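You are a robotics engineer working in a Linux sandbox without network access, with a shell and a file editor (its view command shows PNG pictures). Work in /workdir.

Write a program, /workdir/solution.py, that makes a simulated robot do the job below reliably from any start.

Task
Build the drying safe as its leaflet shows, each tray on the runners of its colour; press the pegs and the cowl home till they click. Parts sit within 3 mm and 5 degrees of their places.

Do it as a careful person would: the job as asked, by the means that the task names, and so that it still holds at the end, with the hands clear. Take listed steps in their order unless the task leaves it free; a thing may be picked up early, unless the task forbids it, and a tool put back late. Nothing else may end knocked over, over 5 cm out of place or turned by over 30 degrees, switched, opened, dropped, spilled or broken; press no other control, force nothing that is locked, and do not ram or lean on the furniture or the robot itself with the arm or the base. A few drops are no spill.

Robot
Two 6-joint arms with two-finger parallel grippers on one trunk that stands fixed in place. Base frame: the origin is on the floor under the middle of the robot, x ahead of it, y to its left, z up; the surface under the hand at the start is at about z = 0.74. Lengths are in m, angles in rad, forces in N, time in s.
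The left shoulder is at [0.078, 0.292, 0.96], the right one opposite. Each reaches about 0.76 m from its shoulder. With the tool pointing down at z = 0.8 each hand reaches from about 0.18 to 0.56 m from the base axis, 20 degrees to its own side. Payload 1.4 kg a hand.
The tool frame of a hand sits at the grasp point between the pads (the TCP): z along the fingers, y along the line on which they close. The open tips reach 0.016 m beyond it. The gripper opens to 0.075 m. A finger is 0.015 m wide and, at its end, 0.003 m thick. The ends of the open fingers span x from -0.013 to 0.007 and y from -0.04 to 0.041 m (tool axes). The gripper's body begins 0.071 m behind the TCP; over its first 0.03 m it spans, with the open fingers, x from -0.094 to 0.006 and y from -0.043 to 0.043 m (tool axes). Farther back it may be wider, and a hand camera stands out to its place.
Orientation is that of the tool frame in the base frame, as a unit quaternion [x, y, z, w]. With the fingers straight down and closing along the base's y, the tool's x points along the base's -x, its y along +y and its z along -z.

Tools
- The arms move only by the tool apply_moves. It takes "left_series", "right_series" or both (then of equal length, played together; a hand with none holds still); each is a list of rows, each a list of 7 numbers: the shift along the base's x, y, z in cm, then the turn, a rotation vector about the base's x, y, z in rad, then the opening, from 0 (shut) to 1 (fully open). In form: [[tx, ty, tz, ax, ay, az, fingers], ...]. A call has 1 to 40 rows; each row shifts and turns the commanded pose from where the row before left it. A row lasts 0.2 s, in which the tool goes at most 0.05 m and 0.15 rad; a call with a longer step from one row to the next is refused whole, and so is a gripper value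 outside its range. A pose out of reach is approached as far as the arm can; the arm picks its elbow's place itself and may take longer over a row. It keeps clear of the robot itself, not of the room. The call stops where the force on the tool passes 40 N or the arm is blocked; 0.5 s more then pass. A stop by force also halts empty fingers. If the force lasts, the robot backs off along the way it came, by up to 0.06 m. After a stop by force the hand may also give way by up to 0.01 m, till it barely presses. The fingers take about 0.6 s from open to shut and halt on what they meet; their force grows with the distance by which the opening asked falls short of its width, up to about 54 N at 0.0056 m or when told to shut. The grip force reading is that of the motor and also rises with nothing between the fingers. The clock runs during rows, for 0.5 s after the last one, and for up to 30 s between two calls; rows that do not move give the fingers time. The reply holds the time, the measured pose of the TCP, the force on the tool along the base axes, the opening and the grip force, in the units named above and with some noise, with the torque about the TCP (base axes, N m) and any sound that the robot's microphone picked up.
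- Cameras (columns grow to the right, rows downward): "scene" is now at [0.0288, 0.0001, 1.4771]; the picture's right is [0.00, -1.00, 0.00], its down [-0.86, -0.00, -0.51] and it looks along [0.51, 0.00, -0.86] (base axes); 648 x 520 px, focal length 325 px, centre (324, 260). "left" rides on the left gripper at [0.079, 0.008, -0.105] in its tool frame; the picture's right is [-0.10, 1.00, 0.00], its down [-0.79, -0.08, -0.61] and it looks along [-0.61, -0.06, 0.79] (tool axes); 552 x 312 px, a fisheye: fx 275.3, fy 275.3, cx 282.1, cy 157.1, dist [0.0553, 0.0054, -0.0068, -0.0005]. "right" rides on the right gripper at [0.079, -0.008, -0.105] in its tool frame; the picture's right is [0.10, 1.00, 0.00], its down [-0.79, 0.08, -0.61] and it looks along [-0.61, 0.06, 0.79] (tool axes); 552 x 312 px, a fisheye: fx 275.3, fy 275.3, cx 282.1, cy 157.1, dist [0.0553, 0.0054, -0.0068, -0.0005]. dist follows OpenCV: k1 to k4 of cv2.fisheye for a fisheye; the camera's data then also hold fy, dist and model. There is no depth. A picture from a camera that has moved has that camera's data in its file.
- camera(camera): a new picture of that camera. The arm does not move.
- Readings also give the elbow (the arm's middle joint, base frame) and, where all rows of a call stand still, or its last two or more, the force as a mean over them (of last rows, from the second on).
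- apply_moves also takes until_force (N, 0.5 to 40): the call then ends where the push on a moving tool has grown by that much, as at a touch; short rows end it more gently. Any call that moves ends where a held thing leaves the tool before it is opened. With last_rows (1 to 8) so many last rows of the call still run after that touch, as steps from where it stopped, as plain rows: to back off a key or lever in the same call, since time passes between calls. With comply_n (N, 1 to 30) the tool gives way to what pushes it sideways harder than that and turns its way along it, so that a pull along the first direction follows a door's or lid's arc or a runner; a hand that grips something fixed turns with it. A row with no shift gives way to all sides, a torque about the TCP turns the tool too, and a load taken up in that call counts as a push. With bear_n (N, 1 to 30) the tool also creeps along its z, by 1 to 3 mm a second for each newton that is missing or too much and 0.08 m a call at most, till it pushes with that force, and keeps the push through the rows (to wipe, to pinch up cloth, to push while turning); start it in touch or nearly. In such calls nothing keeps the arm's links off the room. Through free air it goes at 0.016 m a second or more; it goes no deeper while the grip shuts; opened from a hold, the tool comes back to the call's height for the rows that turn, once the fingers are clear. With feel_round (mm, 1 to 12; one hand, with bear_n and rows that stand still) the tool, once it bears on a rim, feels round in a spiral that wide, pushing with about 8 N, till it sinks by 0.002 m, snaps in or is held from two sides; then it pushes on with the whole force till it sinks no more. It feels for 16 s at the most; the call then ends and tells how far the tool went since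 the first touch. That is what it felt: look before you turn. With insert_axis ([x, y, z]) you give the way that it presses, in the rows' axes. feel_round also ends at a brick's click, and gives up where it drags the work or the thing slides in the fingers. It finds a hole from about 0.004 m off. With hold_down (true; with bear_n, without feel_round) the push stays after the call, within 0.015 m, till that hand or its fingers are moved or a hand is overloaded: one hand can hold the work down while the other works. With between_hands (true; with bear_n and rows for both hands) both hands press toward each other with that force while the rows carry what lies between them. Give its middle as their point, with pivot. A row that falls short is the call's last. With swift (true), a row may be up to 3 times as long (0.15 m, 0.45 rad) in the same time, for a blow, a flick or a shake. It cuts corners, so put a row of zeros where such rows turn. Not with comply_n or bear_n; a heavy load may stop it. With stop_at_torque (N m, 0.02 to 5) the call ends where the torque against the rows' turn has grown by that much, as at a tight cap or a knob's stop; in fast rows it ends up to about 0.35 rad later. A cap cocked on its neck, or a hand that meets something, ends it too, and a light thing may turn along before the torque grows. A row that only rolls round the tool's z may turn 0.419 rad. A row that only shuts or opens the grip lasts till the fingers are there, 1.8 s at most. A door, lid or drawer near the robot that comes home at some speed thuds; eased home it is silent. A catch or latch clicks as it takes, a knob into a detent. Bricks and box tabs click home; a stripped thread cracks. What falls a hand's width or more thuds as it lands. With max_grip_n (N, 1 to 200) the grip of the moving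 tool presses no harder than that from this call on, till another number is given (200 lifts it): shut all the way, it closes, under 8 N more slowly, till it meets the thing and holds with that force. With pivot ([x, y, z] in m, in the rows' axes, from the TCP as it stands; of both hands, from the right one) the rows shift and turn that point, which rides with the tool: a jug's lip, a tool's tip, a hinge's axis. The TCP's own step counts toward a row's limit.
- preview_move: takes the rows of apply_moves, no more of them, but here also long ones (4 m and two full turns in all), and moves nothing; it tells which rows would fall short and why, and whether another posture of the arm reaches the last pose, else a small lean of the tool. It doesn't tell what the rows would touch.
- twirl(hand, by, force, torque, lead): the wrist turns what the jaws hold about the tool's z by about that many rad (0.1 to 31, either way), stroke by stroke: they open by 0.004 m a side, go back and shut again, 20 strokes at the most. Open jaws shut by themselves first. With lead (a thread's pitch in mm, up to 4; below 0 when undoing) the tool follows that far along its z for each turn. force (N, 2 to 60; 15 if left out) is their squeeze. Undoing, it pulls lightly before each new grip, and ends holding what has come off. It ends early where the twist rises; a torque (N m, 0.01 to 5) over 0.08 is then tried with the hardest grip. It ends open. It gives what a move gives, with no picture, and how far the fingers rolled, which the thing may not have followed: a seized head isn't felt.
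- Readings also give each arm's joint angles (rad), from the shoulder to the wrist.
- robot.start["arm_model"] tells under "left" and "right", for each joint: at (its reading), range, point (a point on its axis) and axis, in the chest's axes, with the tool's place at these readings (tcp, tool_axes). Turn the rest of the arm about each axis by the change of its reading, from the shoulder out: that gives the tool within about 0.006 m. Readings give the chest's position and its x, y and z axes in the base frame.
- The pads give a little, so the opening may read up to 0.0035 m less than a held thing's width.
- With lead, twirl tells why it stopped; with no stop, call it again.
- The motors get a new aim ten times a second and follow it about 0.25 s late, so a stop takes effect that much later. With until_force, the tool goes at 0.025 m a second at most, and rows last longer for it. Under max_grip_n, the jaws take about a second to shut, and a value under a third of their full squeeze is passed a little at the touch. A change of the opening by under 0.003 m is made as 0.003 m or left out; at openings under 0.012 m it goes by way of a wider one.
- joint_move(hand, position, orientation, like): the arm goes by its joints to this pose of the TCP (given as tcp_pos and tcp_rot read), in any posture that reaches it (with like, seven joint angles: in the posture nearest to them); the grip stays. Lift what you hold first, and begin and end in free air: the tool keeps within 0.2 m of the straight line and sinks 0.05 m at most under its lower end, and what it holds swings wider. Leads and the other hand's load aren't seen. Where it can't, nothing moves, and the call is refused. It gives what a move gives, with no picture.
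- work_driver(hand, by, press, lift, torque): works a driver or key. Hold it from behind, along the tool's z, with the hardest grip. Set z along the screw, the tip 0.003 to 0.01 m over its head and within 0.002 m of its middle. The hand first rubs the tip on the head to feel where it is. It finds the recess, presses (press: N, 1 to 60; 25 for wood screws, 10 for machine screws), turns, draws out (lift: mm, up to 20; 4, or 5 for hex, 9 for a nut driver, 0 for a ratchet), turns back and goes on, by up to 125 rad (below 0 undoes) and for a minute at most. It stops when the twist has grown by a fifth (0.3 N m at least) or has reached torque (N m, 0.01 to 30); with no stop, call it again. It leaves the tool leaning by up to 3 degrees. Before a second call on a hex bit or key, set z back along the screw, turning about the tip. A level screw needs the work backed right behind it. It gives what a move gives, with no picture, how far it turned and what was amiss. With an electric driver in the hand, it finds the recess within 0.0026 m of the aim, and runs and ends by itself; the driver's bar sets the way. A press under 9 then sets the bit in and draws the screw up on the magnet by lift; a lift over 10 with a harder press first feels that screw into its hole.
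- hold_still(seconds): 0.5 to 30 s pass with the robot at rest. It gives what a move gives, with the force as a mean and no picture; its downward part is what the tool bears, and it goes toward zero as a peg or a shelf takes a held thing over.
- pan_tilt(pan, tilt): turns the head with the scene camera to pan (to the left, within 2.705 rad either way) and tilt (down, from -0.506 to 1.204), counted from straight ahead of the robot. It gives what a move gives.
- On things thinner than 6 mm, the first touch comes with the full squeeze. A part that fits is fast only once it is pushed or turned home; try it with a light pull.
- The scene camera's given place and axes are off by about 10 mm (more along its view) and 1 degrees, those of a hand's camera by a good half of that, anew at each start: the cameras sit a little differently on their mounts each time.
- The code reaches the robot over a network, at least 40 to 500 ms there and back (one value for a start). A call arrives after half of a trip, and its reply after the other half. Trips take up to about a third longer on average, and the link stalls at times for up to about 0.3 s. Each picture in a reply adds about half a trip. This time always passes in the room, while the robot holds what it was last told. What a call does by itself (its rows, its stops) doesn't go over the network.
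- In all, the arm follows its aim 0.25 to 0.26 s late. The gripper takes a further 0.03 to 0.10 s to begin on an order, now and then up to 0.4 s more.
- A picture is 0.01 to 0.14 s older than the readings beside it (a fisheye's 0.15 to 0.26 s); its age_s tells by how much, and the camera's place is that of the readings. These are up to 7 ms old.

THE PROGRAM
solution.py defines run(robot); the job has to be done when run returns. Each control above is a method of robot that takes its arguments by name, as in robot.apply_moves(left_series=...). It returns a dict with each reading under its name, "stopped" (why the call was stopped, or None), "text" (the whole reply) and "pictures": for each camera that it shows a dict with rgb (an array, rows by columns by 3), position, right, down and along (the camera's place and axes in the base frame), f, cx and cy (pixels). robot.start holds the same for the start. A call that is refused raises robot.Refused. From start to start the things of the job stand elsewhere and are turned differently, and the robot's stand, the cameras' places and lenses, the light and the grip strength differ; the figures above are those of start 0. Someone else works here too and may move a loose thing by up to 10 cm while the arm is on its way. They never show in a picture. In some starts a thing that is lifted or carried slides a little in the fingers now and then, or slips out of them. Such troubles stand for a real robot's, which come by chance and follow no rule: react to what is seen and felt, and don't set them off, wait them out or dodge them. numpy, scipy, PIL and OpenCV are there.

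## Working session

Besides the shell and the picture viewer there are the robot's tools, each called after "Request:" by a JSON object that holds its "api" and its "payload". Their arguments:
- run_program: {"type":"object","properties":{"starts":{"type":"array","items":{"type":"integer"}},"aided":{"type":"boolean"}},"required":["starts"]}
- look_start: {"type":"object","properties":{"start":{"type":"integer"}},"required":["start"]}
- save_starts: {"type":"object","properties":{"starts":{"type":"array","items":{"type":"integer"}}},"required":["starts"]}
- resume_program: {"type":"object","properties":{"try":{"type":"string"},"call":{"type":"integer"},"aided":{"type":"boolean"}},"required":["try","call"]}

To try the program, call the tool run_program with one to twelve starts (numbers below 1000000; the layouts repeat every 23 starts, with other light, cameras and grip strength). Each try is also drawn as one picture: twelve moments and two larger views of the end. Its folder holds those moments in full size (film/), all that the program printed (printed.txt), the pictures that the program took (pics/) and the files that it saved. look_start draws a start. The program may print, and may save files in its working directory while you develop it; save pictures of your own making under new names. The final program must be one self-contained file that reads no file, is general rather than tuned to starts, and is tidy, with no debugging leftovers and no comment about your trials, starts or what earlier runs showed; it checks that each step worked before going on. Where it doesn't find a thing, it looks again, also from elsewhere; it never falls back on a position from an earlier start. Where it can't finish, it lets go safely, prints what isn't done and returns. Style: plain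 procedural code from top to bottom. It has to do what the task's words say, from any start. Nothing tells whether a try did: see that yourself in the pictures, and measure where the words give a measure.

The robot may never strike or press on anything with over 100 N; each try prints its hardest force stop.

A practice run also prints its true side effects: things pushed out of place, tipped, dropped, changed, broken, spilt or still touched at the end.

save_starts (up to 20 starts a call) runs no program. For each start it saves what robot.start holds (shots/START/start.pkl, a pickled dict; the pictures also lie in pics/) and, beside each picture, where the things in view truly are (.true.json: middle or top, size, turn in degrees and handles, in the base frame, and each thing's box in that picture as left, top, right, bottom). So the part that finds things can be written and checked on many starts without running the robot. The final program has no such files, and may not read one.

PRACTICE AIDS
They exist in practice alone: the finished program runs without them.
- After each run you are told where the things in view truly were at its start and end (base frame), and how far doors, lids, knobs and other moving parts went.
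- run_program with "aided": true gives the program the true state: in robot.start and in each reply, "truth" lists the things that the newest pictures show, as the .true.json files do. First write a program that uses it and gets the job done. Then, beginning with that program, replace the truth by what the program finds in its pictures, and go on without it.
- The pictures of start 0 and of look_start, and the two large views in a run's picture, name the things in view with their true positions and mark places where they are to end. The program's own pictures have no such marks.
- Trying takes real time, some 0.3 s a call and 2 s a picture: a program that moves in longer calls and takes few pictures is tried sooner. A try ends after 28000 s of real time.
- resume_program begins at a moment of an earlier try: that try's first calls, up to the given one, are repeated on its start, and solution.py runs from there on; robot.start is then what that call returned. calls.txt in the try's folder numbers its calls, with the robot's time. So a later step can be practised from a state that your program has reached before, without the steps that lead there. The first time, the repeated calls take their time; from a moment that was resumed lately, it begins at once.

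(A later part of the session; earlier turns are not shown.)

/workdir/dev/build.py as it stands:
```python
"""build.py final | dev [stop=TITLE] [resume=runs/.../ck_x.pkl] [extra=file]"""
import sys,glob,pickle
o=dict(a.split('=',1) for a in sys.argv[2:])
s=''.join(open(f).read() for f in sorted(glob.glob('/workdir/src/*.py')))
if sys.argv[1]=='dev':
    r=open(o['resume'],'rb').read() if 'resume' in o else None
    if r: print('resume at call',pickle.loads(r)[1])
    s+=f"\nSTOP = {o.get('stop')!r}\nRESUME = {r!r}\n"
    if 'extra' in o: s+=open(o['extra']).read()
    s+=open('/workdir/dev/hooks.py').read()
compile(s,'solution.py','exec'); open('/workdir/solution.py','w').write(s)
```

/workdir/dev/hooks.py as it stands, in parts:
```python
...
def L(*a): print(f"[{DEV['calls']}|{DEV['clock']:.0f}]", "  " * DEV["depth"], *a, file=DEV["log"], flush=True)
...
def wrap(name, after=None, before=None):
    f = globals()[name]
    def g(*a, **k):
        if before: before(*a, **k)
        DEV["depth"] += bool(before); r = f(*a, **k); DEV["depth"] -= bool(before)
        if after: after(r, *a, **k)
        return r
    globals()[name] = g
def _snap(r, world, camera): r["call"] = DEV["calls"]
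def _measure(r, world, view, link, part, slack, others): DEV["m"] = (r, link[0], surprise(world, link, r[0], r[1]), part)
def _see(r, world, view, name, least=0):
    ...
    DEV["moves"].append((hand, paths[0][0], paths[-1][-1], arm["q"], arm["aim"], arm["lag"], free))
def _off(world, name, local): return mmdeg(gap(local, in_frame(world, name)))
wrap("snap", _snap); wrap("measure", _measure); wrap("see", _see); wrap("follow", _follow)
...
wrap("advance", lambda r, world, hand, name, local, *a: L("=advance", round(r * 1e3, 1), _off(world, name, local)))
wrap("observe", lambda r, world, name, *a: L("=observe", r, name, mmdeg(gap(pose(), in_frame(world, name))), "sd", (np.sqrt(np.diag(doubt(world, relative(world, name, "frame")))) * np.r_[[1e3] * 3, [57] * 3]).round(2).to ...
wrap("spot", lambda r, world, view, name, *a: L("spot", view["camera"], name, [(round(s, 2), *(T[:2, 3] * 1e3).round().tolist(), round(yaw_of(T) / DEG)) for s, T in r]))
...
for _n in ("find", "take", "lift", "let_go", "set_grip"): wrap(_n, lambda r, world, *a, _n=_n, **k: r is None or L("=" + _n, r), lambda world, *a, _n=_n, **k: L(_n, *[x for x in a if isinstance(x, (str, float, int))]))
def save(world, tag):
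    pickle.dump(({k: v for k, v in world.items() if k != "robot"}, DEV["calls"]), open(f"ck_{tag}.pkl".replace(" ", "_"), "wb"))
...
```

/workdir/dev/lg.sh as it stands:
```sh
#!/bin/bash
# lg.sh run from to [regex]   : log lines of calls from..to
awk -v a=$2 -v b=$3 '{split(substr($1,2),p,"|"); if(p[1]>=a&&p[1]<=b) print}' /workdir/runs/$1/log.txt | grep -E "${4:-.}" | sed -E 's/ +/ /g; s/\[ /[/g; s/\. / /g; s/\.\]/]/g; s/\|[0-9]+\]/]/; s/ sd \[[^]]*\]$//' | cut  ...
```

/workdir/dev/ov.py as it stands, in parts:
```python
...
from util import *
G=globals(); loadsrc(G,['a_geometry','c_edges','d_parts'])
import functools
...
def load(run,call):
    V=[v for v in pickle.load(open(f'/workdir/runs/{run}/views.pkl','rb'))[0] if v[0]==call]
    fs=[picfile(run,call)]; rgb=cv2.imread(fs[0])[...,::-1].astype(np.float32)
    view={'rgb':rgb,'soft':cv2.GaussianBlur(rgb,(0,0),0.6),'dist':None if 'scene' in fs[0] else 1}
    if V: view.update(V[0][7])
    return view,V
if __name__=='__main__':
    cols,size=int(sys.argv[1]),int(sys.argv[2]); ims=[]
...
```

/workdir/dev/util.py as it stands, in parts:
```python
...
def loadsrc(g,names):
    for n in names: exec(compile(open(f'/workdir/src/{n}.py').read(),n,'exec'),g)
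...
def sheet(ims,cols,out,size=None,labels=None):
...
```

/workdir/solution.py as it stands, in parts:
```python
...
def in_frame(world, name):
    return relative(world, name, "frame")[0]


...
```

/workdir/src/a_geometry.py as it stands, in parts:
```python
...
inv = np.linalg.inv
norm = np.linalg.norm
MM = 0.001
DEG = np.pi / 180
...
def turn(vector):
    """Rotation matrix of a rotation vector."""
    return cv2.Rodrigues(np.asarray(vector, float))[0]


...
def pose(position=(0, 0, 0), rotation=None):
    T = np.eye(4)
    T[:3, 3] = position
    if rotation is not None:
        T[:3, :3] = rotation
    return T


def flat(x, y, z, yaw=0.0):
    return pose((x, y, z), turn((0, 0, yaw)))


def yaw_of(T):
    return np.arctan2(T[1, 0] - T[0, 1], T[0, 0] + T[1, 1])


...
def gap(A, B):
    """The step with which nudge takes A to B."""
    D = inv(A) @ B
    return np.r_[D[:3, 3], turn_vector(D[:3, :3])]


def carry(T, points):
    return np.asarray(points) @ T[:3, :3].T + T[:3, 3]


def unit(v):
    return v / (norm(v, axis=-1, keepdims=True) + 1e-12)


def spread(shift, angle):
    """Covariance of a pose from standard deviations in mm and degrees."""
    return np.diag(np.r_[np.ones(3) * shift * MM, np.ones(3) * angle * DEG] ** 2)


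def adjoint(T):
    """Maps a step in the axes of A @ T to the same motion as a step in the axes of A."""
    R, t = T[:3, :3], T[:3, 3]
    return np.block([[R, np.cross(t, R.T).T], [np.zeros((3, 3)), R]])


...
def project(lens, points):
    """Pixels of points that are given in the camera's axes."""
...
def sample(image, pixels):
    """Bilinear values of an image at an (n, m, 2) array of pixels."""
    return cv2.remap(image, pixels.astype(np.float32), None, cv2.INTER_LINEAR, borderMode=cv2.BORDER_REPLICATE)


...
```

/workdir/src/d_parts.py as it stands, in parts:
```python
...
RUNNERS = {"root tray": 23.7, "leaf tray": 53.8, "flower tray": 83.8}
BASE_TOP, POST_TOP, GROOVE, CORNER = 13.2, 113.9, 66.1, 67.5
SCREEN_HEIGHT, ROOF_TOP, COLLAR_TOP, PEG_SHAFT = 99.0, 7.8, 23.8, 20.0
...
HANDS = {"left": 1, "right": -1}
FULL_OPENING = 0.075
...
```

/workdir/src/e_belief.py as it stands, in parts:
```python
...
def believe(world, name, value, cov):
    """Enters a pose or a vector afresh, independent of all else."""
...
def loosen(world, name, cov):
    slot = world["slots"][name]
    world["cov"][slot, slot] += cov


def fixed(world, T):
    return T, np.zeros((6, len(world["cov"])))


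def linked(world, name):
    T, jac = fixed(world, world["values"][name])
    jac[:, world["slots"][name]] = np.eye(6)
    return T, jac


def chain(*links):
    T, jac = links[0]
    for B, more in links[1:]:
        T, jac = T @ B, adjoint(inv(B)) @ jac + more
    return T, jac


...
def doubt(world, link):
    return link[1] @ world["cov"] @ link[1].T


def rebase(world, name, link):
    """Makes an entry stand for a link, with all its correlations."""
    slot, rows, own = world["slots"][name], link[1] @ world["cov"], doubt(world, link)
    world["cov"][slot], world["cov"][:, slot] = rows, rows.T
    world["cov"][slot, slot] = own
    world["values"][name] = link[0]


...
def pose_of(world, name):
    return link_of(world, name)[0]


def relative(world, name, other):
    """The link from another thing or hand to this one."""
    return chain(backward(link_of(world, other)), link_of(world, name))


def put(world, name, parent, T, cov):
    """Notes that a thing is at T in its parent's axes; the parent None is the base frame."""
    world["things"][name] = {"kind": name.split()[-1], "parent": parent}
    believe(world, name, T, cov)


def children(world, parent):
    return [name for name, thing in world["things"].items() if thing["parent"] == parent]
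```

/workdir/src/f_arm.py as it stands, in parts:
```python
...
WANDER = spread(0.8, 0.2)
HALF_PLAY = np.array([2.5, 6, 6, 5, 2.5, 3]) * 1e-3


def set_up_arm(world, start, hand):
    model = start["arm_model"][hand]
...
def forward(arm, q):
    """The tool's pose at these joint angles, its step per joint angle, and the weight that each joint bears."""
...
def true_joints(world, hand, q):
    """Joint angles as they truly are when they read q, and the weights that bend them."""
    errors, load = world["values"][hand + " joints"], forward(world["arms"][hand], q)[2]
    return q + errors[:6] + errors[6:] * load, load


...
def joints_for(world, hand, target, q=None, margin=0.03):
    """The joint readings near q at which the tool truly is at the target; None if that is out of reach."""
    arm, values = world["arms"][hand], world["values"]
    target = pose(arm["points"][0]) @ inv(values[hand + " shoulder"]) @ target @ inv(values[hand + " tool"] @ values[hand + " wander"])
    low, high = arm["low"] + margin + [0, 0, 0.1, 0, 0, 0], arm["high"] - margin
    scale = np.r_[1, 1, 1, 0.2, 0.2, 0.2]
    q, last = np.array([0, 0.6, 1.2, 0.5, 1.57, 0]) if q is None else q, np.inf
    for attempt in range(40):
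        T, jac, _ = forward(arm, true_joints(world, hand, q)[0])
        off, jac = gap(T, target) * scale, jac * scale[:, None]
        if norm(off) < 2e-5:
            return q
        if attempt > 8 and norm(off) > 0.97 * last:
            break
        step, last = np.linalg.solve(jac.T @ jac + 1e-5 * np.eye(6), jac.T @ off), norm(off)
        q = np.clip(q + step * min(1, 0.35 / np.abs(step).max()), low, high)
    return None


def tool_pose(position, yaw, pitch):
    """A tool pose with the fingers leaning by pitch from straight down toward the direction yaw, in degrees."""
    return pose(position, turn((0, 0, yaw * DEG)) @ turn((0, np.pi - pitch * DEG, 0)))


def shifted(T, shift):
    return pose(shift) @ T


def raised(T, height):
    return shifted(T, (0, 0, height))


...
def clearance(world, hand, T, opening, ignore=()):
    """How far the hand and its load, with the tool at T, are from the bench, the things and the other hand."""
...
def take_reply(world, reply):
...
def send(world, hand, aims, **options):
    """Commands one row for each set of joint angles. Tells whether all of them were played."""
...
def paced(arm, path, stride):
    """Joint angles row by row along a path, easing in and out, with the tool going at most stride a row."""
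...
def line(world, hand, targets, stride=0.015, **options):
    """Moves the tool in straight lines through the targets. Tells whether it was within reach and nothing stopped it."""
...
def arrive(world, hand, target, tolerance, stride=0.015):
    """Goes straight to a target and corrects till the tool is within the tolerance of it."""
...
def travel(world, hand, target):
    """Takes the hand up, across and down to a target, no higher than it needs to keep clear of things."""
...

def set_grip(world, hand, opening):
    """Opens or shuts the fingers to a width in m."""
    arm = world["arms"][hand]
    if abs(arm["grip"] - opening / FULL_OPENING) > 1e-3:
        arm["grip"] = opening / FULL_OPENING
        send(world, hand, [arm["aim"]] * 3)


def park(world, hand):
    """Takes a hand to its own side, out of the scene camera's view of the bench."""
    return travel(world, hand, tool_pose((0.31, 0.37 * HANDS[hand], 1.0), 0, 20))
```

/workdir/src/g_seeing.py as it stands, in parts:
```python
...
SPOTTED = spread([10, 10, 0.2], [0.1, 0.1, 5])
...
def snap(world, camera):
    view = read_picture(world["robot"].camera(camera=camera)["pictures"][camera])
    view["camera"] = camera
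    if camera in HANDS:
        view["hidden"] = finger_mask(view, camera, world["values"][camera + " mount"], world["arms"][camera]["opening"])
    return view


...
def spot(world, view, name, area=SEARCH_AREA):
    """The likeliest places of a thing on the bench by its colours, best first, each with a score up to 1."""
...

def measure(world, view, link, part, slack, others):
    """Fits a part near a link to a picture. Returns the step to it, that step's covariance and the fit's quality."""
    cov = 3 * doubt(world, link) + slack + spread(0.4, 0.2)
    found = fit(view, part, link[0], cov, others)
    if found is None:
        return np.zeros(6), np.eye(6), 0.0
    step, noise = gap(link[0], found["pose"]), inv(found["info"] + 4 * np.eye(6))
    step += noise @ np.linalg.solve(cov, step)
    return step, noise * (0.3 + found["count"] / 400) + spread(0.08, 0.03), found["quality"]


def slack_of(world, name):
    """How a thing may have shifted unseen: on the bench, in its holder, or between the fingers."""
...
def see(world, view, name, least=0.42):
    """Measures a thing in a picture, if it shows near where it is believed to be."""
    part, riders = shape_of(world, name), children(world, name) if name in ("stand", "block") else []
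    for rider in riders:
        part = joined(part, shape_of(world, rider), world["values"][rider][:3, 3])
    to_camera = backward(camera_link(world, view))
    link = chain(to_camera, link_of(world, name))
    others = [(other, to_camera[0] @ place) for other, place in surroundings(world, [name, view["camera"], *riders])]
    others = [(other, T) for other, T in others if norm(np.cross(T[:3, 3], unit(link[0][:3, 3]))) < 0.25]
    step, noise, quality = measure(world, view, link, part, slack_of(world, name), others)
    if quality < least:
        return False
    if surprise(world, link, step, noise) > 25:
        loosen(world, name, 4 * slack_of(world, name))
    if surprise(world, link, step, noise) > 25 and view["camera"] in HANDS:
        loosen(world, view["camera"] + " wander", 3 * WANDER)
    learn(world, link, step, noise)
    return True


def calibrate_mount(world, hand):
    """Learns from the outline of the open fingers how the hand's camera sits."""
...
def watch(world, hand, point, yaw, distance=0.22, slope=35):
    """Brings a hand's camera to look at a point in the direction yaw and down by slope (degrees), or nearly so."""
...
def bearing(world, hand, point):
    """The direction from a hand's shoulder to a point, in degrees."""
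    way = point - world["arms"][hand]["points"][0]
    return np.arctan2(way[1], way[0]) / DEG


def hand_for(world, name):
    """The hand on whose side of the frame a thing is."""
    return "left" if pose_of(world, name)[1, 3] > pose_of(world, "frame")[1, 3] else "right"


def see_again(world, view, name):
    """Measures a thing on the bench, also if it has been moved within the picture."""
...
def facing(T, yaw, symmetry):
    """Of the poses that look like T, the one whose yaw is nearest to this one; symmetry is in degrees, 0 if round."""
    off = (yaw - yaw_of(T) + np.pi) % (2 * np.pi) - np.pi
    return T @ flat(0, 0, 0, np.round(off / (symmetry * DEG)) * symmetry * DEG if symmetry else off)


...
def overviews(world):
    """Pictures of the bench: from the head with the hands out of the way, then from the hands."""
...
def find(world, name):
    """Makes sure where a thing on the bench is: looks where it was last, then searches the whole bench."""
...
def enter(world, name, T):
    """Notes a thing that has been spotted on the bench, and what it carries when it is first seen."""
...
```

```bash
cd /workdir; python - <<'E'
import re
def sub(f,a,b,n=1):
    s=open(f).read(); assert s.count(a)>=1,(f,a); open(f,'w').write(s.replace(a,b) if n==0 else s.replace(a,b,n))
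f='src/f_arm.py'
sub(f,'''HALF_PLAY = np.array([2.5, 6, 6, 5, 2.5, 3]) * 1e-3
''','''HALF_PLAY = np.array([2.5, 6, 6, 5, 2.5, 3]) * 1e-3
STIFFNESS = np.array([80, 80, 80, 10, 10, 10])
LEAST_BEND = 0.42
''')
sub(f,'''    low, high = arm["low"] + margin + [0, 0, 0.1, 0, 0, 0], arm["high"] - margin
''','''    low, high = arm["low"] + margin, arm["high"] - margin
    low[2] = LEAST_BEND + 2 * margin
''')
sub(f,'''def tool_pose(position, yaw, pitch):''','''def strain(world, hand, target):
    """How awkward a pose is for an arm: 0 with the elbow and wrist well bent, infinite out of reach."""
    q = joints_for(world, hand, target, margin=0.05)
    if q is None:
        return np.inf
    arm = world["arms"][hand]
    to_limit = np.minimum(q - arm["low"], arm["high"] - q).min()
    return max(0, 0.95 - q[2]) + 2 * max(0, 0.25 - to_limit)


def tool_pose(position, yaw, pitch):''')
sub(f,'''def set_grip(''','''def push(world, hand, point, force):
    """Sets the soft joints so that the tool, which is held up at this point, bears on it with this force (N)."""
    arm, T = world["arms"][hand], pose_of(world, hand)
    local = T[:3, :3].T @ force
    jac = forward(arm, true_joints(world, hand, arm["q"])[0])[1]
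    bend = jac.T @ np.r_[local, np.cross(carry(inv(T), point), local)] / STIFFNESS
    aim = arm["q"] + bend + arm["lag"][:6] + np.clip(bend / 0.01, -1, 1) * arm["lag"][6:]
    aim = np.clip(aim, arm["low"] + 0.01, arm["high"] - 0.01)
    return send(world, hand, [*paced(arm, np.linspace(arm["aim"], aim, 5), 0.012)[1:], aim, aim])


def set_grip(''')
f='src/g_seeing.py'
sub(f,'''def measure(world, view, link, part, slack, others):
    """Fits a part near a link to a picture. Returns the step to it, that step's covariance and the fit's quality."""
    cov = 3 * doubt(world, link) + slack + spread(0.4, 0.2)
''','''def measure(world, view, link, part, slack, others, shown=np.ones(6)):
    """Fits a part near a link to a picture, in the six directions that are marked as shown.
    Returns the step to it, that step's covariance and the fit's quality."""
    cov = (3 * doubt(world, link) + slack + spread(0.4, 0.2)) * np.outer(shown, shown) + spread(0.01, 0.01)
''')
sub(f,'''    step, noise = gap(link[0], found["pose"]), inv(found["info"] + 4 * np.eye(6))
    step += noise @ np.linalg.solve(cov, step)
''','''    step, noise = gap(link[0], found["pose"]) * shown, inv(found["info"] * np.outer(shown, shown) + 4 * np.eye(6))
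    step += noise @ (np.linalg.solve(cov, step) * shown)
''')
sub(f,'''    step, noise, quality = measure(world, view, link, part, slack_of(world, name), others)
    if quality < least:
        return False
''','''    edge_on = name.endswith("screen") and abs(unit(inv(link[0])[:3, 3])[1]) < 0.2
    shown = np.array([0, 1, 0, 1, 0, 1]) if edge_on else np.ones(6)
    step, noise, quality = measure(world, view, link, part, slack_of(world, name), others, shown)
    if quality < least and world["things"][name]["parent"] in HANDS:
        step, noise, quality = measure(world, view, link, part, 12 * slack_of(world, name), others, shown)
        quality -= 0.08
    if quality < least:
        return False
''')
sub(f,'''if down > 5 and joints_for(world, hand, T, margin=0.1) is not None and \\''','''if down > 5 and strain(world, hand, T) < 0.15 and \\''')
sub('dev/hooks.py','def _measure(r, world, view, link, part, slack, others):','def _measure(r, world, view, link, part, slack, others, shown=None):')
E
cat > src/h_job.py <<'E'


# ---------------------------------------------------------------- picking parts up

# For each kind of part: the TCP's places on it (mm), the hand's yaws and pitches (degrees), all in order of preference,
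# the width that the fingers meet and the width to which they open (mm).
GRIPS = {
    "tray": {"points": [(-8, 0, 25), (-25, 0, 25)], "yaws": [0], "pitches": [32, 40, 25, 48, 56], "width": 12, "open": 28},
    "screen": {"points": [(-8, 0, 96), (-25, 0, 96)], "yaws": [0], "pitches": [35, 43, 51, 60, 70, 75, 79], "width": 6, "open": 22},
    "roof": {"points": [(-7, 0, 27.5)], "yaws": [15, 30, 0, 45, -15], "pitches": [30, 38, 22, 46], "width": 36, "open": 62},
    "peg": {"points": [(-9, 0, 38.5)], "yaws": [0, 20, -20, 40, -40], "pitches": [42, 48, 35, 55], "width": 16, "open": 34},
    "cowl": {"points": [(-6, 0, 25)], "yaws": [0, 20, -20, 40, -40], "pitches": [42, 48, 35, 52], "width": 42, "open": 64},
}
SYMMETRY = {"tray": 180, "screen": 180, "roof": 90, "peg": 0, "cowl": 0}


def kind_of(name):
    return name.split()[-1]


def site_of(name):
    """What a part is fitted to."""
    return "roof" if kind_of(name) in ("peg", "cowl") else "frame"


def plan_grip(world, hand, name, seat, entry):
    """The tool's pose in a part's axes, and the part's turn on its seat, with which a hand can both take and fit it."""
    kind = kind_of(name)
    grips, site, T = GRIPS[kind], pose_of(world, site_of(name)), pose_of(world, name)
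    wish = yaw_of(site) if kind == "roof" else bearing(world, hand, T[:3, 3]) * DEG
    rebase(world, name, chain(linked(world, name), fixed(world, inv(T) @ facing(T, wish, SYMMETRY[kind]))))
    options = sorted((i + j + 1.5 * k, pitch, yaw, point) for i, pitch in enumerate(grips["pitches"])
                     for j, yaw in enumerate(grips["yaws"]) for k, point in enumerate(grips["points"]))
    least, plan = np.inf, None
    for cost, pitch, yaw, point in options:
        if cost >= least:
            break
        grip = flat(0, 0, 0, yaw * DEG) @ tool_pose(np.array(point) * MM, 0, pitch)
        spin = flat(0, 0, 0, 0 if SYMMETRY[kind] else (0.6 * bearing(world, hand, (site @ seat)[:3, 3]) - yaw) * DEG)
        take = pose_of(world, name) @ grip
        needed = [site @ entry @ spin @ grip, site @ seat @ spin @ grip, take, raised(take, 0.05)]
        cost += 12 * max(strain(world, hand, T) for T in needed)
        if cost < least and clearance(world, hand, take, grips["open"] * MM, [name, world["things"][name]["parent"]]) > 0.002:
            least, plan = cost, (grip, spin)
    return plan


def holds(world, hand, name):
    width = GRIPS[kind_of(name)]["width"] * MM
    return max(width - 7 * MM, width / 2) < world["arms"][hand]["opening"] < width + 2.5 * MM


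def sight(world, hand, name):
    """Measures a part that waits to be picked up, together with its holder."""
    return see_again(world, snap(world, hand), world["things"][name]["parent"] or name)


def take(world, hand, name, grip):
    """Closes in on a part, looking before every step, grips and lifts it. Tells whether the hand then holds it."""
    set_grip(world, hand, GRIPS[kind_of(name)]["open"] * MM)
    target = pose_of(world, name) @ grip
    if not travel(world, hand, raised(target, 0.045)):
        return False
    for height, allowed in ((0.022, 0.02), (0, 0.004), (None, 0.003)):
        if not sight(world, hand, name):
            break
        planned, target = target, pose_of(world, name) @ grip
        off = gap(planned, target)
        if norm(off[:3]) + 0.04 * norm(off[3:]) > allowed:
            break
        if height is None:
            arrive(world, hand, target, 1.2 * MM)
            return lift(world, hand, name)
        if not arrive(world, hand, raised(target, height), 2.5 * MM if height else 1.5 * MM):
            break
    line(world, hand, [raised(pose_of(world, hand), 0.03)])
    return False


def lift(world, hand, name):
    kind = kind_of(name)
    set_grip(world, hand, 0)
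    if not holds(world, hand, name):
        set_grip(world, hand, GRIPS[kind]["open"] * MM)
        line(world, hand, [raised(pose_of(world, hand), 0.04)])
        return False
    held = inv(pose_of(world, hand)) @ pose_of(world, name)
    held = shifted(held, (0, -carry(held, (0, 0, GRIPS[kind]["points"][0][2] * MM))[1], 0))
    to_part = adjoint(inv(held))
    put(world, name, hand, held, to_part @ spread([1.2, 0.5, 1.2], [1, 1.5, 1]) @ to_part.T)
    loosen(world, hand + " wander", WANDER)
    line(world, hand, [raised(pose_of(world, hand), 0.04)], 0.008, free=False)
    return holds(world, hand, name) and see(world, snap(world, hand), name, least=0.3)


def pick(world, name, seat, entry):
    """Picks a part up. Returns the hand that holds it and the part's turn on its seat, or None."""
    for _ in range(5):
        holder = world["things"][name]["parent"] if name in world["things"] else None
        if not find(world, holder or name):
            return None
        hand = hand_for(world, holder or name)
        plan = plan_grip(world, hand, name, seat, entry)
        if plan and take(world, hand, name, plan[0]):
            return hand, plan[1]
        if world["things"][name]["parent"] == hand:
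            return (hand, plan[1]) if holds(world, hand, name) else None
    return None


# ---------------------------------------------------------------- fitting parts

# For each kind of part: points on it (mm), each with how near to its aim it has to be along the part's x, y and z.
GAUGES = {
    "tray": [((58, 54, 0), (3, 0.6, 1.5)), ((58, -54, 0), (3, 0.6, 1.5)), ((-58, 0, 0), (3, 1.2, 3))],
    "screen": [((59, 0, 0), (0.7, 0.35, 2.5)), ((-59, 0, 0), (0.7, 0.35, 2.5)), ((0, 0, 99), (1.5, 1.5, 3))],
    "roof": [((-67, 67, 0), (0.8, 0.8, 2.5)), ((67, -67, 0), (0.8, 0.8, 2.5)), ((67, 67, 0), (1.2, 1.2, 2.5))],
    "peg": [((0, 0, 0), (0.6, 0.6, 2)), ((0, 0, 36), (1.2, 1.2, 2))],
    "cowl": [((0, 0, 0), (0.4, 0.4, 2)), ((0, 0, 30), (0.9, 0.9, 2))],
}
# Shifts of the aim (mm) for the tries at lowering a part in.
DITHER = [(0, 0), (0, 0), (0, 0), (0.4, 0.4), (-0.4, -0.4), (0.4, -0.4), (-0.4, 0.4), (0, 0), (0.9, 0.8), (-0.9, -0.8)]


def other(hand):
    return "left" if hand == "right" else "right"


def on_site(world, name):
    return relative(world, name, site_of(name))[0]


def tool_for(world, name, local):
    """Where the tool has to be for the part in it to have this pose on its site."""
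    return pose_of(world, site_of(name)) @ local @ inv(world["values"][name])


def misfit(world, name, local):
    """How far a part is from a pose on its site, as a multiple of what is allowed."""
    off = inv(local) @ on_site(world, name)
    return max((np.abs(carry(off, np.array(point) * MM) - np.array(point) * MM) / MM / allowed).max()
               for point, allowed in GAUGES[kind_of(name)])


def observe(world, name, cameras):
    """Measures a part and its site in the same pictures. Tells whether the part showed."""
    seen = False
    for camera in cameras:
        view = snap(world, camera)
        see(world, view, site_of(name), least=0.35)
        seen |= see(world, view, name, least=0.35)
    return seen


def align(world, hand, name, local, cameras):
    """Brings a held part to a pose on its site by looking and correcting in turn."""
    for _ in range(4):
        for _ in range(3):
            if misfit(world, name, local) < 0.9:
                break
            line(world, hand, [tool_for(world, name, local)], 0.008)
        if not holds(world, hand, name):
            return False
        if observe(world, name, cameras) and misfit(world, name, local) < 1.2:
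            return True
    return misfit(world, name, local) < 4


def advance(world, hand, name, local, stride):
    """Moves a held part straight to a pose on its site. Returns by how much it stayed behind."""
    way = unit(local[:3, 3] - on_site(world, name)[:3, 3])
    line(world, hand, [tool_for(world, name, local)], stride, free=False)
    return (local[:3, 3] - on_site(world, name)[:3, 3]) @ way


def bring_over(world, hand, name, rim, angle):
    """Carries a held part to above the rim that it has to pass, and has the other hand's camera look on."""
    above, watcher = raised(rim, 0.018), other(hand)
    park(world, watcher)
    if not travel(world, hand, tool_for(world, name, above)) or not holds(world, hand, name):
        return False
    set_grip(world, watcher, FULL_OPENING)
    for way in (angle, angle - 30, angle + 25):
        if watch(world, watcher, (pose_of(world, site_of(name)) @ rim)[:3, 3], -HANDS[watcher] * way, 0.25, 22) and \
                observe(world, name, [watcher]):
            observe(world, name, [hand])
            return True
    return False


def lower_in(world, hand, name, rim):
    """Lowers a held part gently past a rim; where it lands on the rim, it is lifted and lined up anew."""
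    cameras = [other(hand), hand]
    for x, y in DITHER:
        aim = rim @ flat(x * MM, y * MM, 0)
        if not align(world, hand, name, raised(aim, 0.004), cameras):
            if not holds(world, hand, name):
                return False
            continue
        if advance(world, hand, name, raised(aim, -0.006), 0.002) > 0.002:
            advance(world, hand, name, raised(aim, -0.009), 0.002)
        if observe(world, name, cameras) and (inv(rim) @ on_site(world, name))[2, 3] < -0.0035:
            return True
    return False


def press_home(world, hand, name, clicks):
    """Presses a held part straight down, harder and harder, till it clicks."""
    for force in (5, 10, 15, 20, 25, 30, 35):
        if world["clicks"] > clicks or not push(world, hand, carry(pose_of(world, name), (0, 0, 0.02)), (0, 0, -force)):
            break
    push(world, hand, pose_of(world, name)[:3, 3], (0, 0, 0))
    return world["clicks"] > clicks


def let_go(world, hand, name, seat):
    """Opens the fingers a little and takes them up and away from a part that now rests in the safe."""
    set_grip(world, hand, (GRIPS[kind_of(name)]["width"] + 7) * MM)
    put(world, name, site_of(name), seat, spread(1, 0.7))
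    line(world, hand, [raised(pose_of(world, hand), 0.035)])


def fit_tray(world, name):
    seat = flat(0.5 * MM, 0, RUNNERS[name] * MM)
    nose = flat(58 * MM, 0, 0)
    entry = shifted(seat, (-79 * MM, 0, 3.5 * MM)) @ pose(rotation=turn((0, 2.5 * DEG, 0))) @ inv(nose)
    picked = pick(world, name, seat, entry)
    if not picked:
        return False
    hand = picked[0]
    before = shifted(entry, (-0.02, 0, 0.004))
    travel(world, hand, tool_for(world, name, raised(before, 0.02)))
    for _ in range(4):
        observe(world, name, [hand])
        line(world, hand, [tool_for(world, name, before)])
        observe(world, name, [hand])
        align(world, hand, name, entry, [hand])
        if advance(world, hand, name, shifted(entry, (0.012, 0, 0)), 0.004) > 0.004:
            continue
        if advance(world, hand, name, shifted(entry, (0.035, 0, 0)), 0.006) > 0.006:
            continue
        for x in (-0.06, -0.012, 0):
            observe(world, name, [hand])
            advance(world, hand, name, shifted(seat, (x, 0, 1.5 * MM)), 0.008)
        observe(world, name, [hand])
        advance(world, hand, name, seat, 0.004)
        let_go(world, hand, name, seat)
        return observe(world, name, [hand])
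    return False


def fit_screen(world, side):
    x, y, yaw = {"left": (0, 1, 0), "right": (0, -1, 0), "back": (1, 0, 90), "front": (-1, 0, 90)}[side]
    seat = flat(x * GROOVE * MM, y * GROOVE * MM, BASE_TOP * MM, yaw * DEG)
    rim = raised(seat, (POST_TOP - BASE_TOP) * MM)
    name = max(children(world, "stand"), key=lambda screen: pose_of(world, screen)[1, 3])
    picked = pick(world, name, seat, raised(rim, 0.018))
    if not picked:
        return False
    hand = picked[0]
    if not bring_over(world, hand, name, rim, 45) or not lower_in(world, hand, name, rim):
        return False
    advance(world, hand, name, raised(seat, 0.05), 0.008)
    advance(world, hand, name, raised(seat, 0.022 if side == "back" else 0.003), 0.008)
    let_go(world, hand, name, seat)
    return observe(world, name, [other(hand)])


def fit_roof(world):
    seat = flat(0, 0, POST_TOP * MM)
    rim = raised(seat, 0.0105)
    picked = pick(world, "roof", seat, raised(rim, 0.018))
    if not picked:
        return False
    hand = picked[0]
    if not bring_over(world, hand, "roof", rim, 65) or not lower_in(world, hand, "roof", rim):
        return False
    advance(world, hand, "roof", raised(seat, -0.002), 0.002)
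    let_go(world, hand, "roof", seat)
    return observe(world, "roof", [other(hand)])


def fit_pressed(world, name, seat, depth, angle):
    """Fits a peg or the cowl, which has to go this deep and click."""
    picked = pick(world, name, seat, raised(seat, depth + 0.018))
    if not picked:
        return False
    hand, seat, clicks = picked[0], seat @ picked[1], world["clicks"]
    rim = raised(seat, depth)
    if not bring_over(world, hand, name, rim, angle) or not lower_in(world, hand, name, rim):
        return False
    advance(world, hand, name, seat, 0.004)
    clicked = press_home(world, hand, name, clicks)
    let_go(world, hand, name, seat)
    return observe(world, name, [other(hand), hand]) and clicked


def fit_peg(world, side):
    seat = flat(side * CORNER * MM, side * CORNER * MM, (ROOF_TOP - PEG_SHAFT) * MM)
    name = min(children(world, "block"), key=lambda peg: pose_of(world, peg)[0, 3])
    return fit_pressed(world, name, seat, PEG_SHAFT * MM, 68)


def fit_cowl(world):
    return fit_pressed(world, "cowl", flat(0, 0, COLLAR_TOP * MM), 0.0102, 65)


def set_up(robot):
    world = {"robot": robot, "slots": {}, "values": {}, "cov": np.zeros((0, 0)), "things": {}, "arms": {}, "clicks": 0, "done": []}
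    for hand in HANDS:
        set_up_arm(world, robot.start, hand)
    believe(world, "scene", pose(), spread([8, 8, 15], 0.8))
    take_reply(world, robot.pan_tilt(pan=0.0, tilt=0.98))
    return world


def survey(world):
    """Finds the frame, notes where the parts lie, and calibrates both arms and their cameras on the frame."""
    for view in overviews(world):
        places = spot(world, view, "frame")
        if places and places[0][0] > 0.55:
            break
    else:
        return False
    put(world, "frame", None, places[0][1], SPOTTED)
    see(world, view, "frame", least=0.3)
    for name in ("roof", "flower tray", "leaf tray", "root tray", "stand", "block", "cowl"):
        for score, T in spot(world, view, name)[:1]:
            if score > 0.5:
                enter(world, name, T)
    for hand in HANDS:
        point, good = carry(pose_of(world, "frame"), (0, 0, 0.05)), 0
        calibrate_mount(world, hand)
        for yaw, distance, slope in ((25, 0.33, 40), (0, 0.27, 25), (55, 0.27, 30), (15, 0.28, 45), (40, 0.36, 25)):
            if good < 3 and watch(world, hand, point, -HANDS[hand] * yaw, distance, slope):
                calibrate_mount(world, hand)
                good += see(world, snap(world, hand), "frame")
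        park(world, hand)
        if good == 0:
            return False
    return True


STEPS = [("survey", survey), *[(name, functools.partial(fit_tray, name=name)) for name in RUNNERS],
         *[(side + " screen", functools.partial(fit_screen, side=side)) for side in ("left", "right", "back", "front")],
         ("roof", fit_roof), ("back peg", functools.partial(fit_peg, side=1)), ("front peg", functools.partial(fit_peg, side=-1)),
         ("cowl", fit_cowl)]


def build(world):
    for title, step in STEPS[len(world["done"]):]:
        if not step(world):
            print("Not done:", title)
            return
        world["done"].append(title)
    for hand in HANDS:
        park(world, hand)


def run(robot):
    build(set_up(robot))
E
python - <<'E'
f='/workdir/dev/hooks.py'; s=open(f).read()
s=s.replace('gap(local, in_frame(world, name))','gap(local, on_site(world, name))').replace('gap(pose(), in_frame(world, name))','gap(pose(), on_site(world, name))').replace('relative(world, name, "frame")','relative(world, name, site_of(name))')
s=s.replace('''def save(world, tag):''','''wrap("push", lambda r, world, hand, point, force: L("push", r, force, "F", world["arms"][hand]["force"], "tcp", pose_of(world, hand)[:3, 3] * 1e3, "pitch", round(np.degrees(np.arccos(-pose_of(world, hand)[2, 2])), 1), f"op{world['arms'][hand]['opening']*1e3:.1f}"))
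for _n in ("lower_in", "bring_over", "press_home"): wrap(_n, lambda r, world, *a, _n=_n, **k: L("=" + _n, r), lambda world, *a, _n=_n, **k: L(_n))
def save(world, tag):''')
open(f,'w').write(s)
E
python dev/build.py dev resume=runs/010_start2/ck_end.pkl
```

```text
resume at call 404
```

Request:
{"api": "resume_program", "payload": {"try": "010_start2", "call": 404}}

```text
start 2: the program ran to its end; ended at 693 s after 49 calls; force stops 0; side effects: none; picture: runs/011_start2/film.png
truly, at the start (base frame, m): mesh screen middle [0.53, -0.216, 0.799], turned 16.0 degrees; mesh screen middle [0.54, -0.251, 0.799], turned 16.0 degrees; mesh screen middle [0.55, -0.285, 0.799], turned 16.0 degrees; mesh screen middle [0.56, -0.32, 0.799], turned 16.0 degrees; root drying tray middle [0.518, 0.147, 0.751], turned -93.0 degrees; leaf drying tray middle [0.326, 0.3, 0.751], turned -94.0 degrees; flower drying tray middle [0.349, 0.096, 0.751], turned -97.0 degrees; safe roof middle [0.377, -0.258, 0.757], turned -90.0 degrees; roof peg middle [0.495, 0.352, 0.76], turned -122.0 degrees; roof peg middle [0.47, 0.311, 0.76], turned -122.0 degrees; vent cowl middle [0.689, 0.18, 0.755], turned -64.0 degrees; peg block middle [0.482, 0.331, 0.751], turned -122.0 degrees; top board middle [0.537, -0.62, 0.76], turned 0.0 degrees; screen stand middle [0.545, -0.268, 0.758], turned -74.0 degrees; corrugated card middle [0.537, -0.706, 0.756], turned 0.0 degrees
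truly, at the end (base frame, m): mesh screen middle [0.526, 0.016, 0.803], turned 0.0 degrees; mesh screen middle [0.526, -0.117, 0.803], turned 0.0 degrees; mesh screen middle [0.461, -0.051, 0.803], turned 90.0 degrees; root drying tray middle [0.528, -0.051, 0.775], turned -90.0 degrees; leaf drying tray middle [0.528, -0.051, 0.805], turned -90.0 degrees; safe roof middle [0.526, -0.05, 0.871], turned -90.0 degrees; roof peg middle [0.495, 0.352, 0.76], turned -122.0 degrees; roof peg middle [0.594, 0.017, 0.865], turned -140.0 degrees; vent cowl middle [0.689, 0.18, 0.755], turned -64.0 degrees; drying safe leaflet middle [0.768, -0.155, 0.873], turned -92.0 degrees; screen stand middle [0.545, -0.268, 0.758], turned -74.0 degrees; peg block middle [0.482, 0.331, 0.751], turned -122.0 degrees
Not done: back peg
```

```bash
cd /workdir; dev/lg.sh 011_start2 404 460 | grep -v "^.*see . roof"
```

```text
[404] #### STEP back peg real 342s cpu 1s
[404] find block
[405] move l [444 312 826] by [21.4 291.2 -120.2] err [-0.9 0.7 -0.7 -0 0.1 -0.2] F [-1 0.1 0.9] op74.5
[406] see l block OK q0.52 chi3 [-12.9 4.9 -1 -0 0.1 -1.5]
[406] =find True
[406] plan left 1 peg (array([-9 , 0 , 38.5]), 'pitch', 42, 'yaw', 0)
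[406] take left 1 peg
[406] set_grip left 0.034
[408] move l [462 313 832] by [20.2 -0.5 8.2] err [0.5 0.2 1.3 -0.2 -0.2 0.3] F [1.6 0.2 -0.8] op34.4
[409] see l block OK q0.54 chi2 [0.5 -0.5 0.3 0.1 0.1 0.3]
[410] move l [462 312 809] by [-0.4 -1.1 -23.9] err [-1.4 1.2 -1.6 0.2 0.3 0.3] F [-1.2 -0.8 0 ] op34.4
[411] see l block OK q0.52 chi8 [1.1 -0.9 -0.4 0.2 -0.2 0 ]
[412] move l [462 310 787] by [1.5 -2.5 -20.9] err [-0.1 -1 0.5 -0.1 0.1 -0.1] F [0.2 0.3 1.2] op34.4
[413] see l block OK q0.50 chi3 [0.5 -0.6 -0.2 0 -0.1 -0 ]
[414] move l [462 310 786] by [0.1 0.4 -0.6] err [-0.2 0.6 -0.4 -0 0 0.3] F [0.5 0.6 0.3] op34.4
[414] lift left 1 peg
[414] set_grip left 0
[416] move l [462 311 826] by [0.1 0.1 40.2] err [2.2 -0.3 0.6 -0 -0.2 -0 ] F [0.1 0.8 -0.4] op14.6
[417] see l 1 peg OK q0.50 chi2 [2.3 0.3 -0.3 0.4 -1.3 -0.9]
[417] =lift True
[417] =take True
[417] bring_over
[418] move r [304 -365 996] by [-224.5 -316.5 74.3] err [1.1 2.6 -1.6 -0.4 -0.7 -0 ] F [0.5 0.4 0.2] op43.4
[419] move l [583 11 928] by [118.4 -298.9 101.1] err [-0.3 -1.1 0 -0.2 -0.1 0.1] F [-1.4 1.3 0.1] op14.3
[419] set_grip right 0.075
[421] move r [550 -74 933] by [246.1 288.4 -61.7] err [-0.9 -1.3 -0.2 -0.2 0.1 -0.1] F [-1.4 -0.4 -0.7] op75.0
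[422] see r 1 peg OK q0.63 chi18 [-0.5 13.3 -3.1 -3.7 1.6 -0.2]
[422] =observe True 1 peg [65.9 67.1 26.2 0 0.1 -16.5]
[423] see l 1 peg OK q0.55 chi12 [1.5 -0.4 -0.9 -0.4 1.2 -0.1]
[423] =observe True 1 peg [66.3 67.1 25.9 -0.2 0.3 -16.4]
[423] =bring_over True
[423] lower_in
[423] align
[424] move l [584 10 914] by [0.9 0.1 -14.1] err [-0.1 -1.4 -0.3 -0.1 0.1 0.2] F [1.5 -0.8 -0.5] op14.3
[425] move l [584 10 914] by [0.1 1.6 0.4] err [-1.2 -1.7 -1.9 -0.2 -0 0.1] F [-1.4 1.4 -0.1] op14.3
[426] move l [584 10 914] by [1.2 1.8 1.9] err [-0.3 -1 0.2 -0.2 -0.1 -0.1] F [-0.7 1.1 -0.7] op14.3
[427] see r 1 peg OK q0.61 chi13 [1.5 12.4 -4.9 -2 1.2 -0.1]
[428] see l 1 peg OK q0.52 chi16 [2.1 -0.5 -0.9 -0.3 0.8 0.8]
[428] =observe True 1 peg [66.8 65.4 12.1 -0.2 0.1 -16.7]
[429] move l [584 11 914] by [0.6 2 -0.3] err [0.2 -0.3 -0.4 -0.1 -0.1 0.1] F [2.3 -1 1.6] op14.3
[430] see r 1 peg OK q0.66 chi14 [0.3 6.2 -3.5 -1.3 0.9 0.1]
[431] see l 1 peg OK q0.52 chi13 [2.2 -0.2 -0.9 0.1 0.6 0.1]
[431] =observe True 1 peg [67 66.4 10.8 -0 0 -16.6]
[432] move l [585 12 914] by [0.5 1.2 1 ] err [-0.8 -0.9 -0.9 0 0.1 0 ] F [-0.3 0.4 -0.5] op14.3
[433] move l [585 12 914] by [0.8 0.9 0.9] err [0.2 -1.5 2.3 -0.1 -0.2 0 ] F [0.1 0.6 0.2] op14.3
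[434] move l [585 12 914] by [-0.2 1.4 -2.2] err [0.7 -1.9 1.1 -0.2 -0.3 -0 ] F [0.5 -0.8 0 ] op14.3
[435] see r 1 peg OK q0.63 chi10 [1.1 8.9 -3 -0.9 1 -0 ]
[436] see l 1 peg OK q0.54 chi10 [1.8 -0.1 -0.8 0.2 0.5 0.9]
[436] =observe True 1 peg [68.6 65.5 13.1 -0.1 -0.3 -16.7]
[437] move l [585 12 914] by [-0.8 1.9 -1.4] err [-0.5 -0.7 -1 0.2 0.1 0 ] F [-2 0.9 -0.2] op14.3
[438] move l [585 12 914] by [0.5 0.7 1 ] err [0 -1.3 1.2 -0 -0.1 -0 ] F [1.3 -1.2 0.7] op14.3
[439] move l [584 12 914] by [-0.1 1.3 -1.1] err [0.1 -1.3 1.1 -0 -0.1 -0 ] F [0.7 -1.2 0.7] op14.3
[440] see r 1 peg OK q0.61 chi15 [1.5 11.8 -4.4 -0.4 0.6 0 ]
[441] see l 1 peg OK q0.54 chi12 [1.7 -0.4 -0.7 -0.3 0.7 0.3]
[441] =observe True 1 peg [67.5 66.1 12.7 0 -0.1 -16.7]
[441] =align True [0.4 -1.4 0.9 0 -0.1 -0.1] 2.3
[442] move l [585 12 904] by [0 1.3 -10.9] err [-0.5 -1.1 -1.3 0.1 0 -0 ] F [-0.2 0.1 0.6] op14.3
[442] =advance -1.2 [-0.1 -0.9 -1.3 0.1 0.1 -0 ]
[443] see r 1 peg OK q0.72 chi9 [1.9 11.1 -2.9 4.3 -1.3 -0.1]
[444] see l 1 peg OK q0.61 chi8 [0.9 0.2 -0.5 0.7 0.6 0 ]
[444] =observe True 1 peg [67.4 66.9 0.8 0.1 0 -16.7]
[444] =lower_in True
[445] move l [584 12 890] by [0 0.5 -13 ] err [0.3 -0.2 9.2 -0.1 -0.5 0.1] F [-2.5 1.1 3.5] op14.3
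[445] =advance 9.1 [0.7 -0.1 9.1 0.1 -0.5 0 ]
[445] press_home
[446] push True (0, 0, -5) F [-0.6 0.1 3.8] tcp [588.4 18.2 886.7] pitch 41.4 op14.3
[447] push True (0, 0, -10) F [1.8 -0.8 10.3] tcp [586.7 16.6 881.6] pitch 40.9 op14.3
[448] TEXT ['stopped in row 8 (left hand): the arm was blocked; the commanded pose is now the measured one']
[448] push False (0, 0, -15) F [-2.4 1.4 2.9] tcp [588.9 17.2 884.5] pitch 41.7 op14.3
[449] push True (0, 0, 0) F [-0.7 1.9 0.3] tcp [588.6 17 884.5] pitch 41.7 op14.3
[449] =press_home False
[449] let_go left 1 peg
[449] set_grip left 0.023
[451] move l [583 9 930] by [0 0.6 35 ] err [-3.4 -0.4 -7.9 0.8 1.3 -0.2] F [-0.5 0 -1.9] op23.5
[452] see r 1 peg OK q0.65 chi21 [1.7 3.6 3.3 -0.1 -0.2 -0.1]
[453] see l 1 peg OK q0.59 chi9 [0.7 -1.1 0.9 1.5 -1.5 -0.7]
[453] =observe True 1 peg [68.7 67.3 -7.5 0.4 -0.1 -16.6]
[453] END ['survey', 'root tray', 'leaf tray', 'flower tray', 'left screen', 'right screen', 'back screen', 'front screen', 'roof'] real 403s cpu 6s
```

```bash
cd /workdir/dev; export OMP_NUM_THREADS=1; python ov.py 4 300 011_start2:427:peg 011_start2:427:peg:raw 011_start2:428:peg 011_start2:428:peg:raw 011_start2:452:peg 011_start2:452:peg:raw 011_start2:453:peg 011_start2:453:peg:raw
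```

```text
(no output)
```

View /workdir/out/a.png

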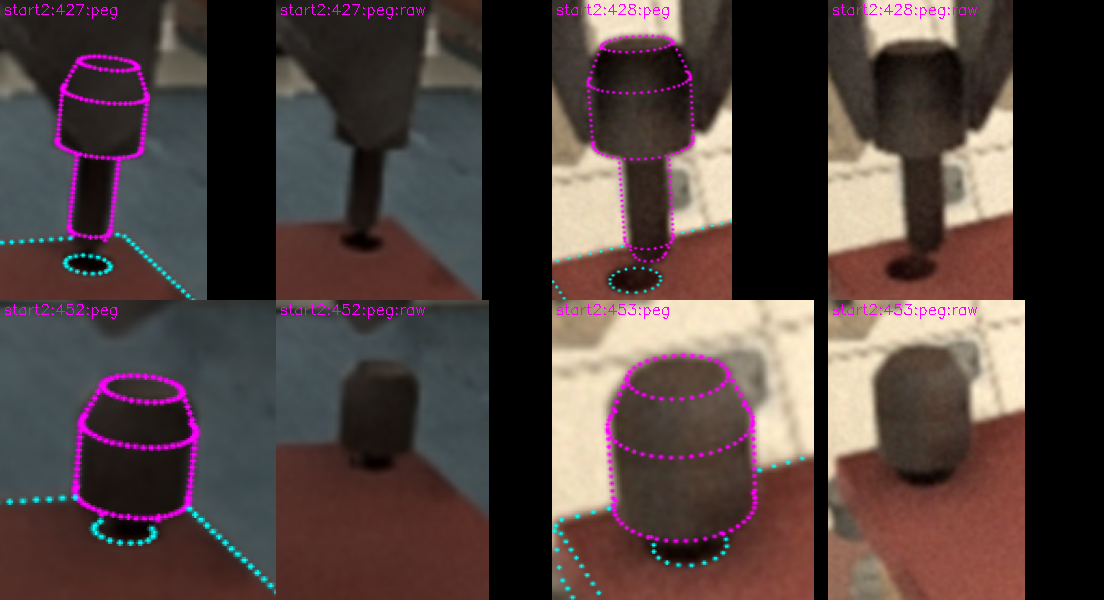

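```bash
cd /workdir/dev; export OMP_NUM_THREADS=1; cat > t13.py <<'E'
from ov import *
loadsrc(globals(),['a_geometry','c_edges','d_parts'])
def rect(run,call,name,xr,zr,S=10,prior=False):
    view,V=load(run,call); v=[v for v in V if name in v[2]][0]; T=v[3] if prior else v[4]
    e=inv(T)[:3,3]; d=unit(np.r_[e[:2],0]); u=np.cross([0,0,1],d)
    xs=np.arange(-xr*S,xr*S)/S; zs=np.arange(zr[1]*S,zr[0]*S,-1)/S
    P=xs[None,:,None]*u*MM+zs[:,None,None]*np.array([0,0,MM])
    im=sample(view['rgb'],project(view,carry(T,P))); im=(255*(im/255)**0.6).clip(0,255).astype(np.uint8).copy()
    for z in range(zr[0],zr[1]):
        if z%5==0: y=int((zr[1]-z)*S); cv2.line(im,(0,y),(8,y),(255,0,255)); cv2.putText(im,str(z),(10,y+4),0,0.35,(255,0,255))
    print(call,'elev',np.degrees(np.arcsin(e[2]/norm(e))).round(),'dist',(norm(e)*1e3).round())
    return im,xs,zs
if __name__=='__main__':
    ims=[]
    for c in (417,423,428,441):
        im,xs,zs=rect('011_start2',c,'peg',13,(-5,41)); ims.append(im)
        g=im.astype(float).mean(-1)
        out=[]
        for z in (3,6,10,14,18,22,33,34,35):
            row=g[np.abs(zs-z)<0.5].mean(0); d=np.gradient(gaussian_filter1d(row,2))
            l=xs[40:128][d[40:128].argmin()]; r=xs[132:240][d[132:240].argmax()]; out.append((z,round(float(r-l)/2,2)))
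        print(out)
    sheet(ims,4,'/workdir/out/a.png')
E
python t13.py
```

```text
417 elev 28.0 dist 145.0
[(3, 3.1), (6, 3.4), (10, 3.3), (14, 3.25), (18, 7.0), (22, 9.1), (33, 7.2), (34, 6.9), (35, 6.3)]
423 elev 27.0 dist 145.0
[(3, 3.25), (6, 3.25), (10, 3.3), (14, 3.2), (18, 7.1), (22, 8.05), (33, 7.25), (34, 6.5), (35, 5.8)]
428 elev 27.0 dist 145.0
[(3, 3.1), (6, 3.3), (10, 5.1), (14, 3.25), (18, 5.9), (22, 8.9), (33, 7.0), (34, 6.7), (35, 5.95)]
441 elev 27.0 dist 145.0
[(3, 3.15), (6, 3.3), (10, 5.35), (14, 3.3), (18, 6.5), (22, 8.95), (33, 7.25), (34, 6.9), (35, 5.95)]
```

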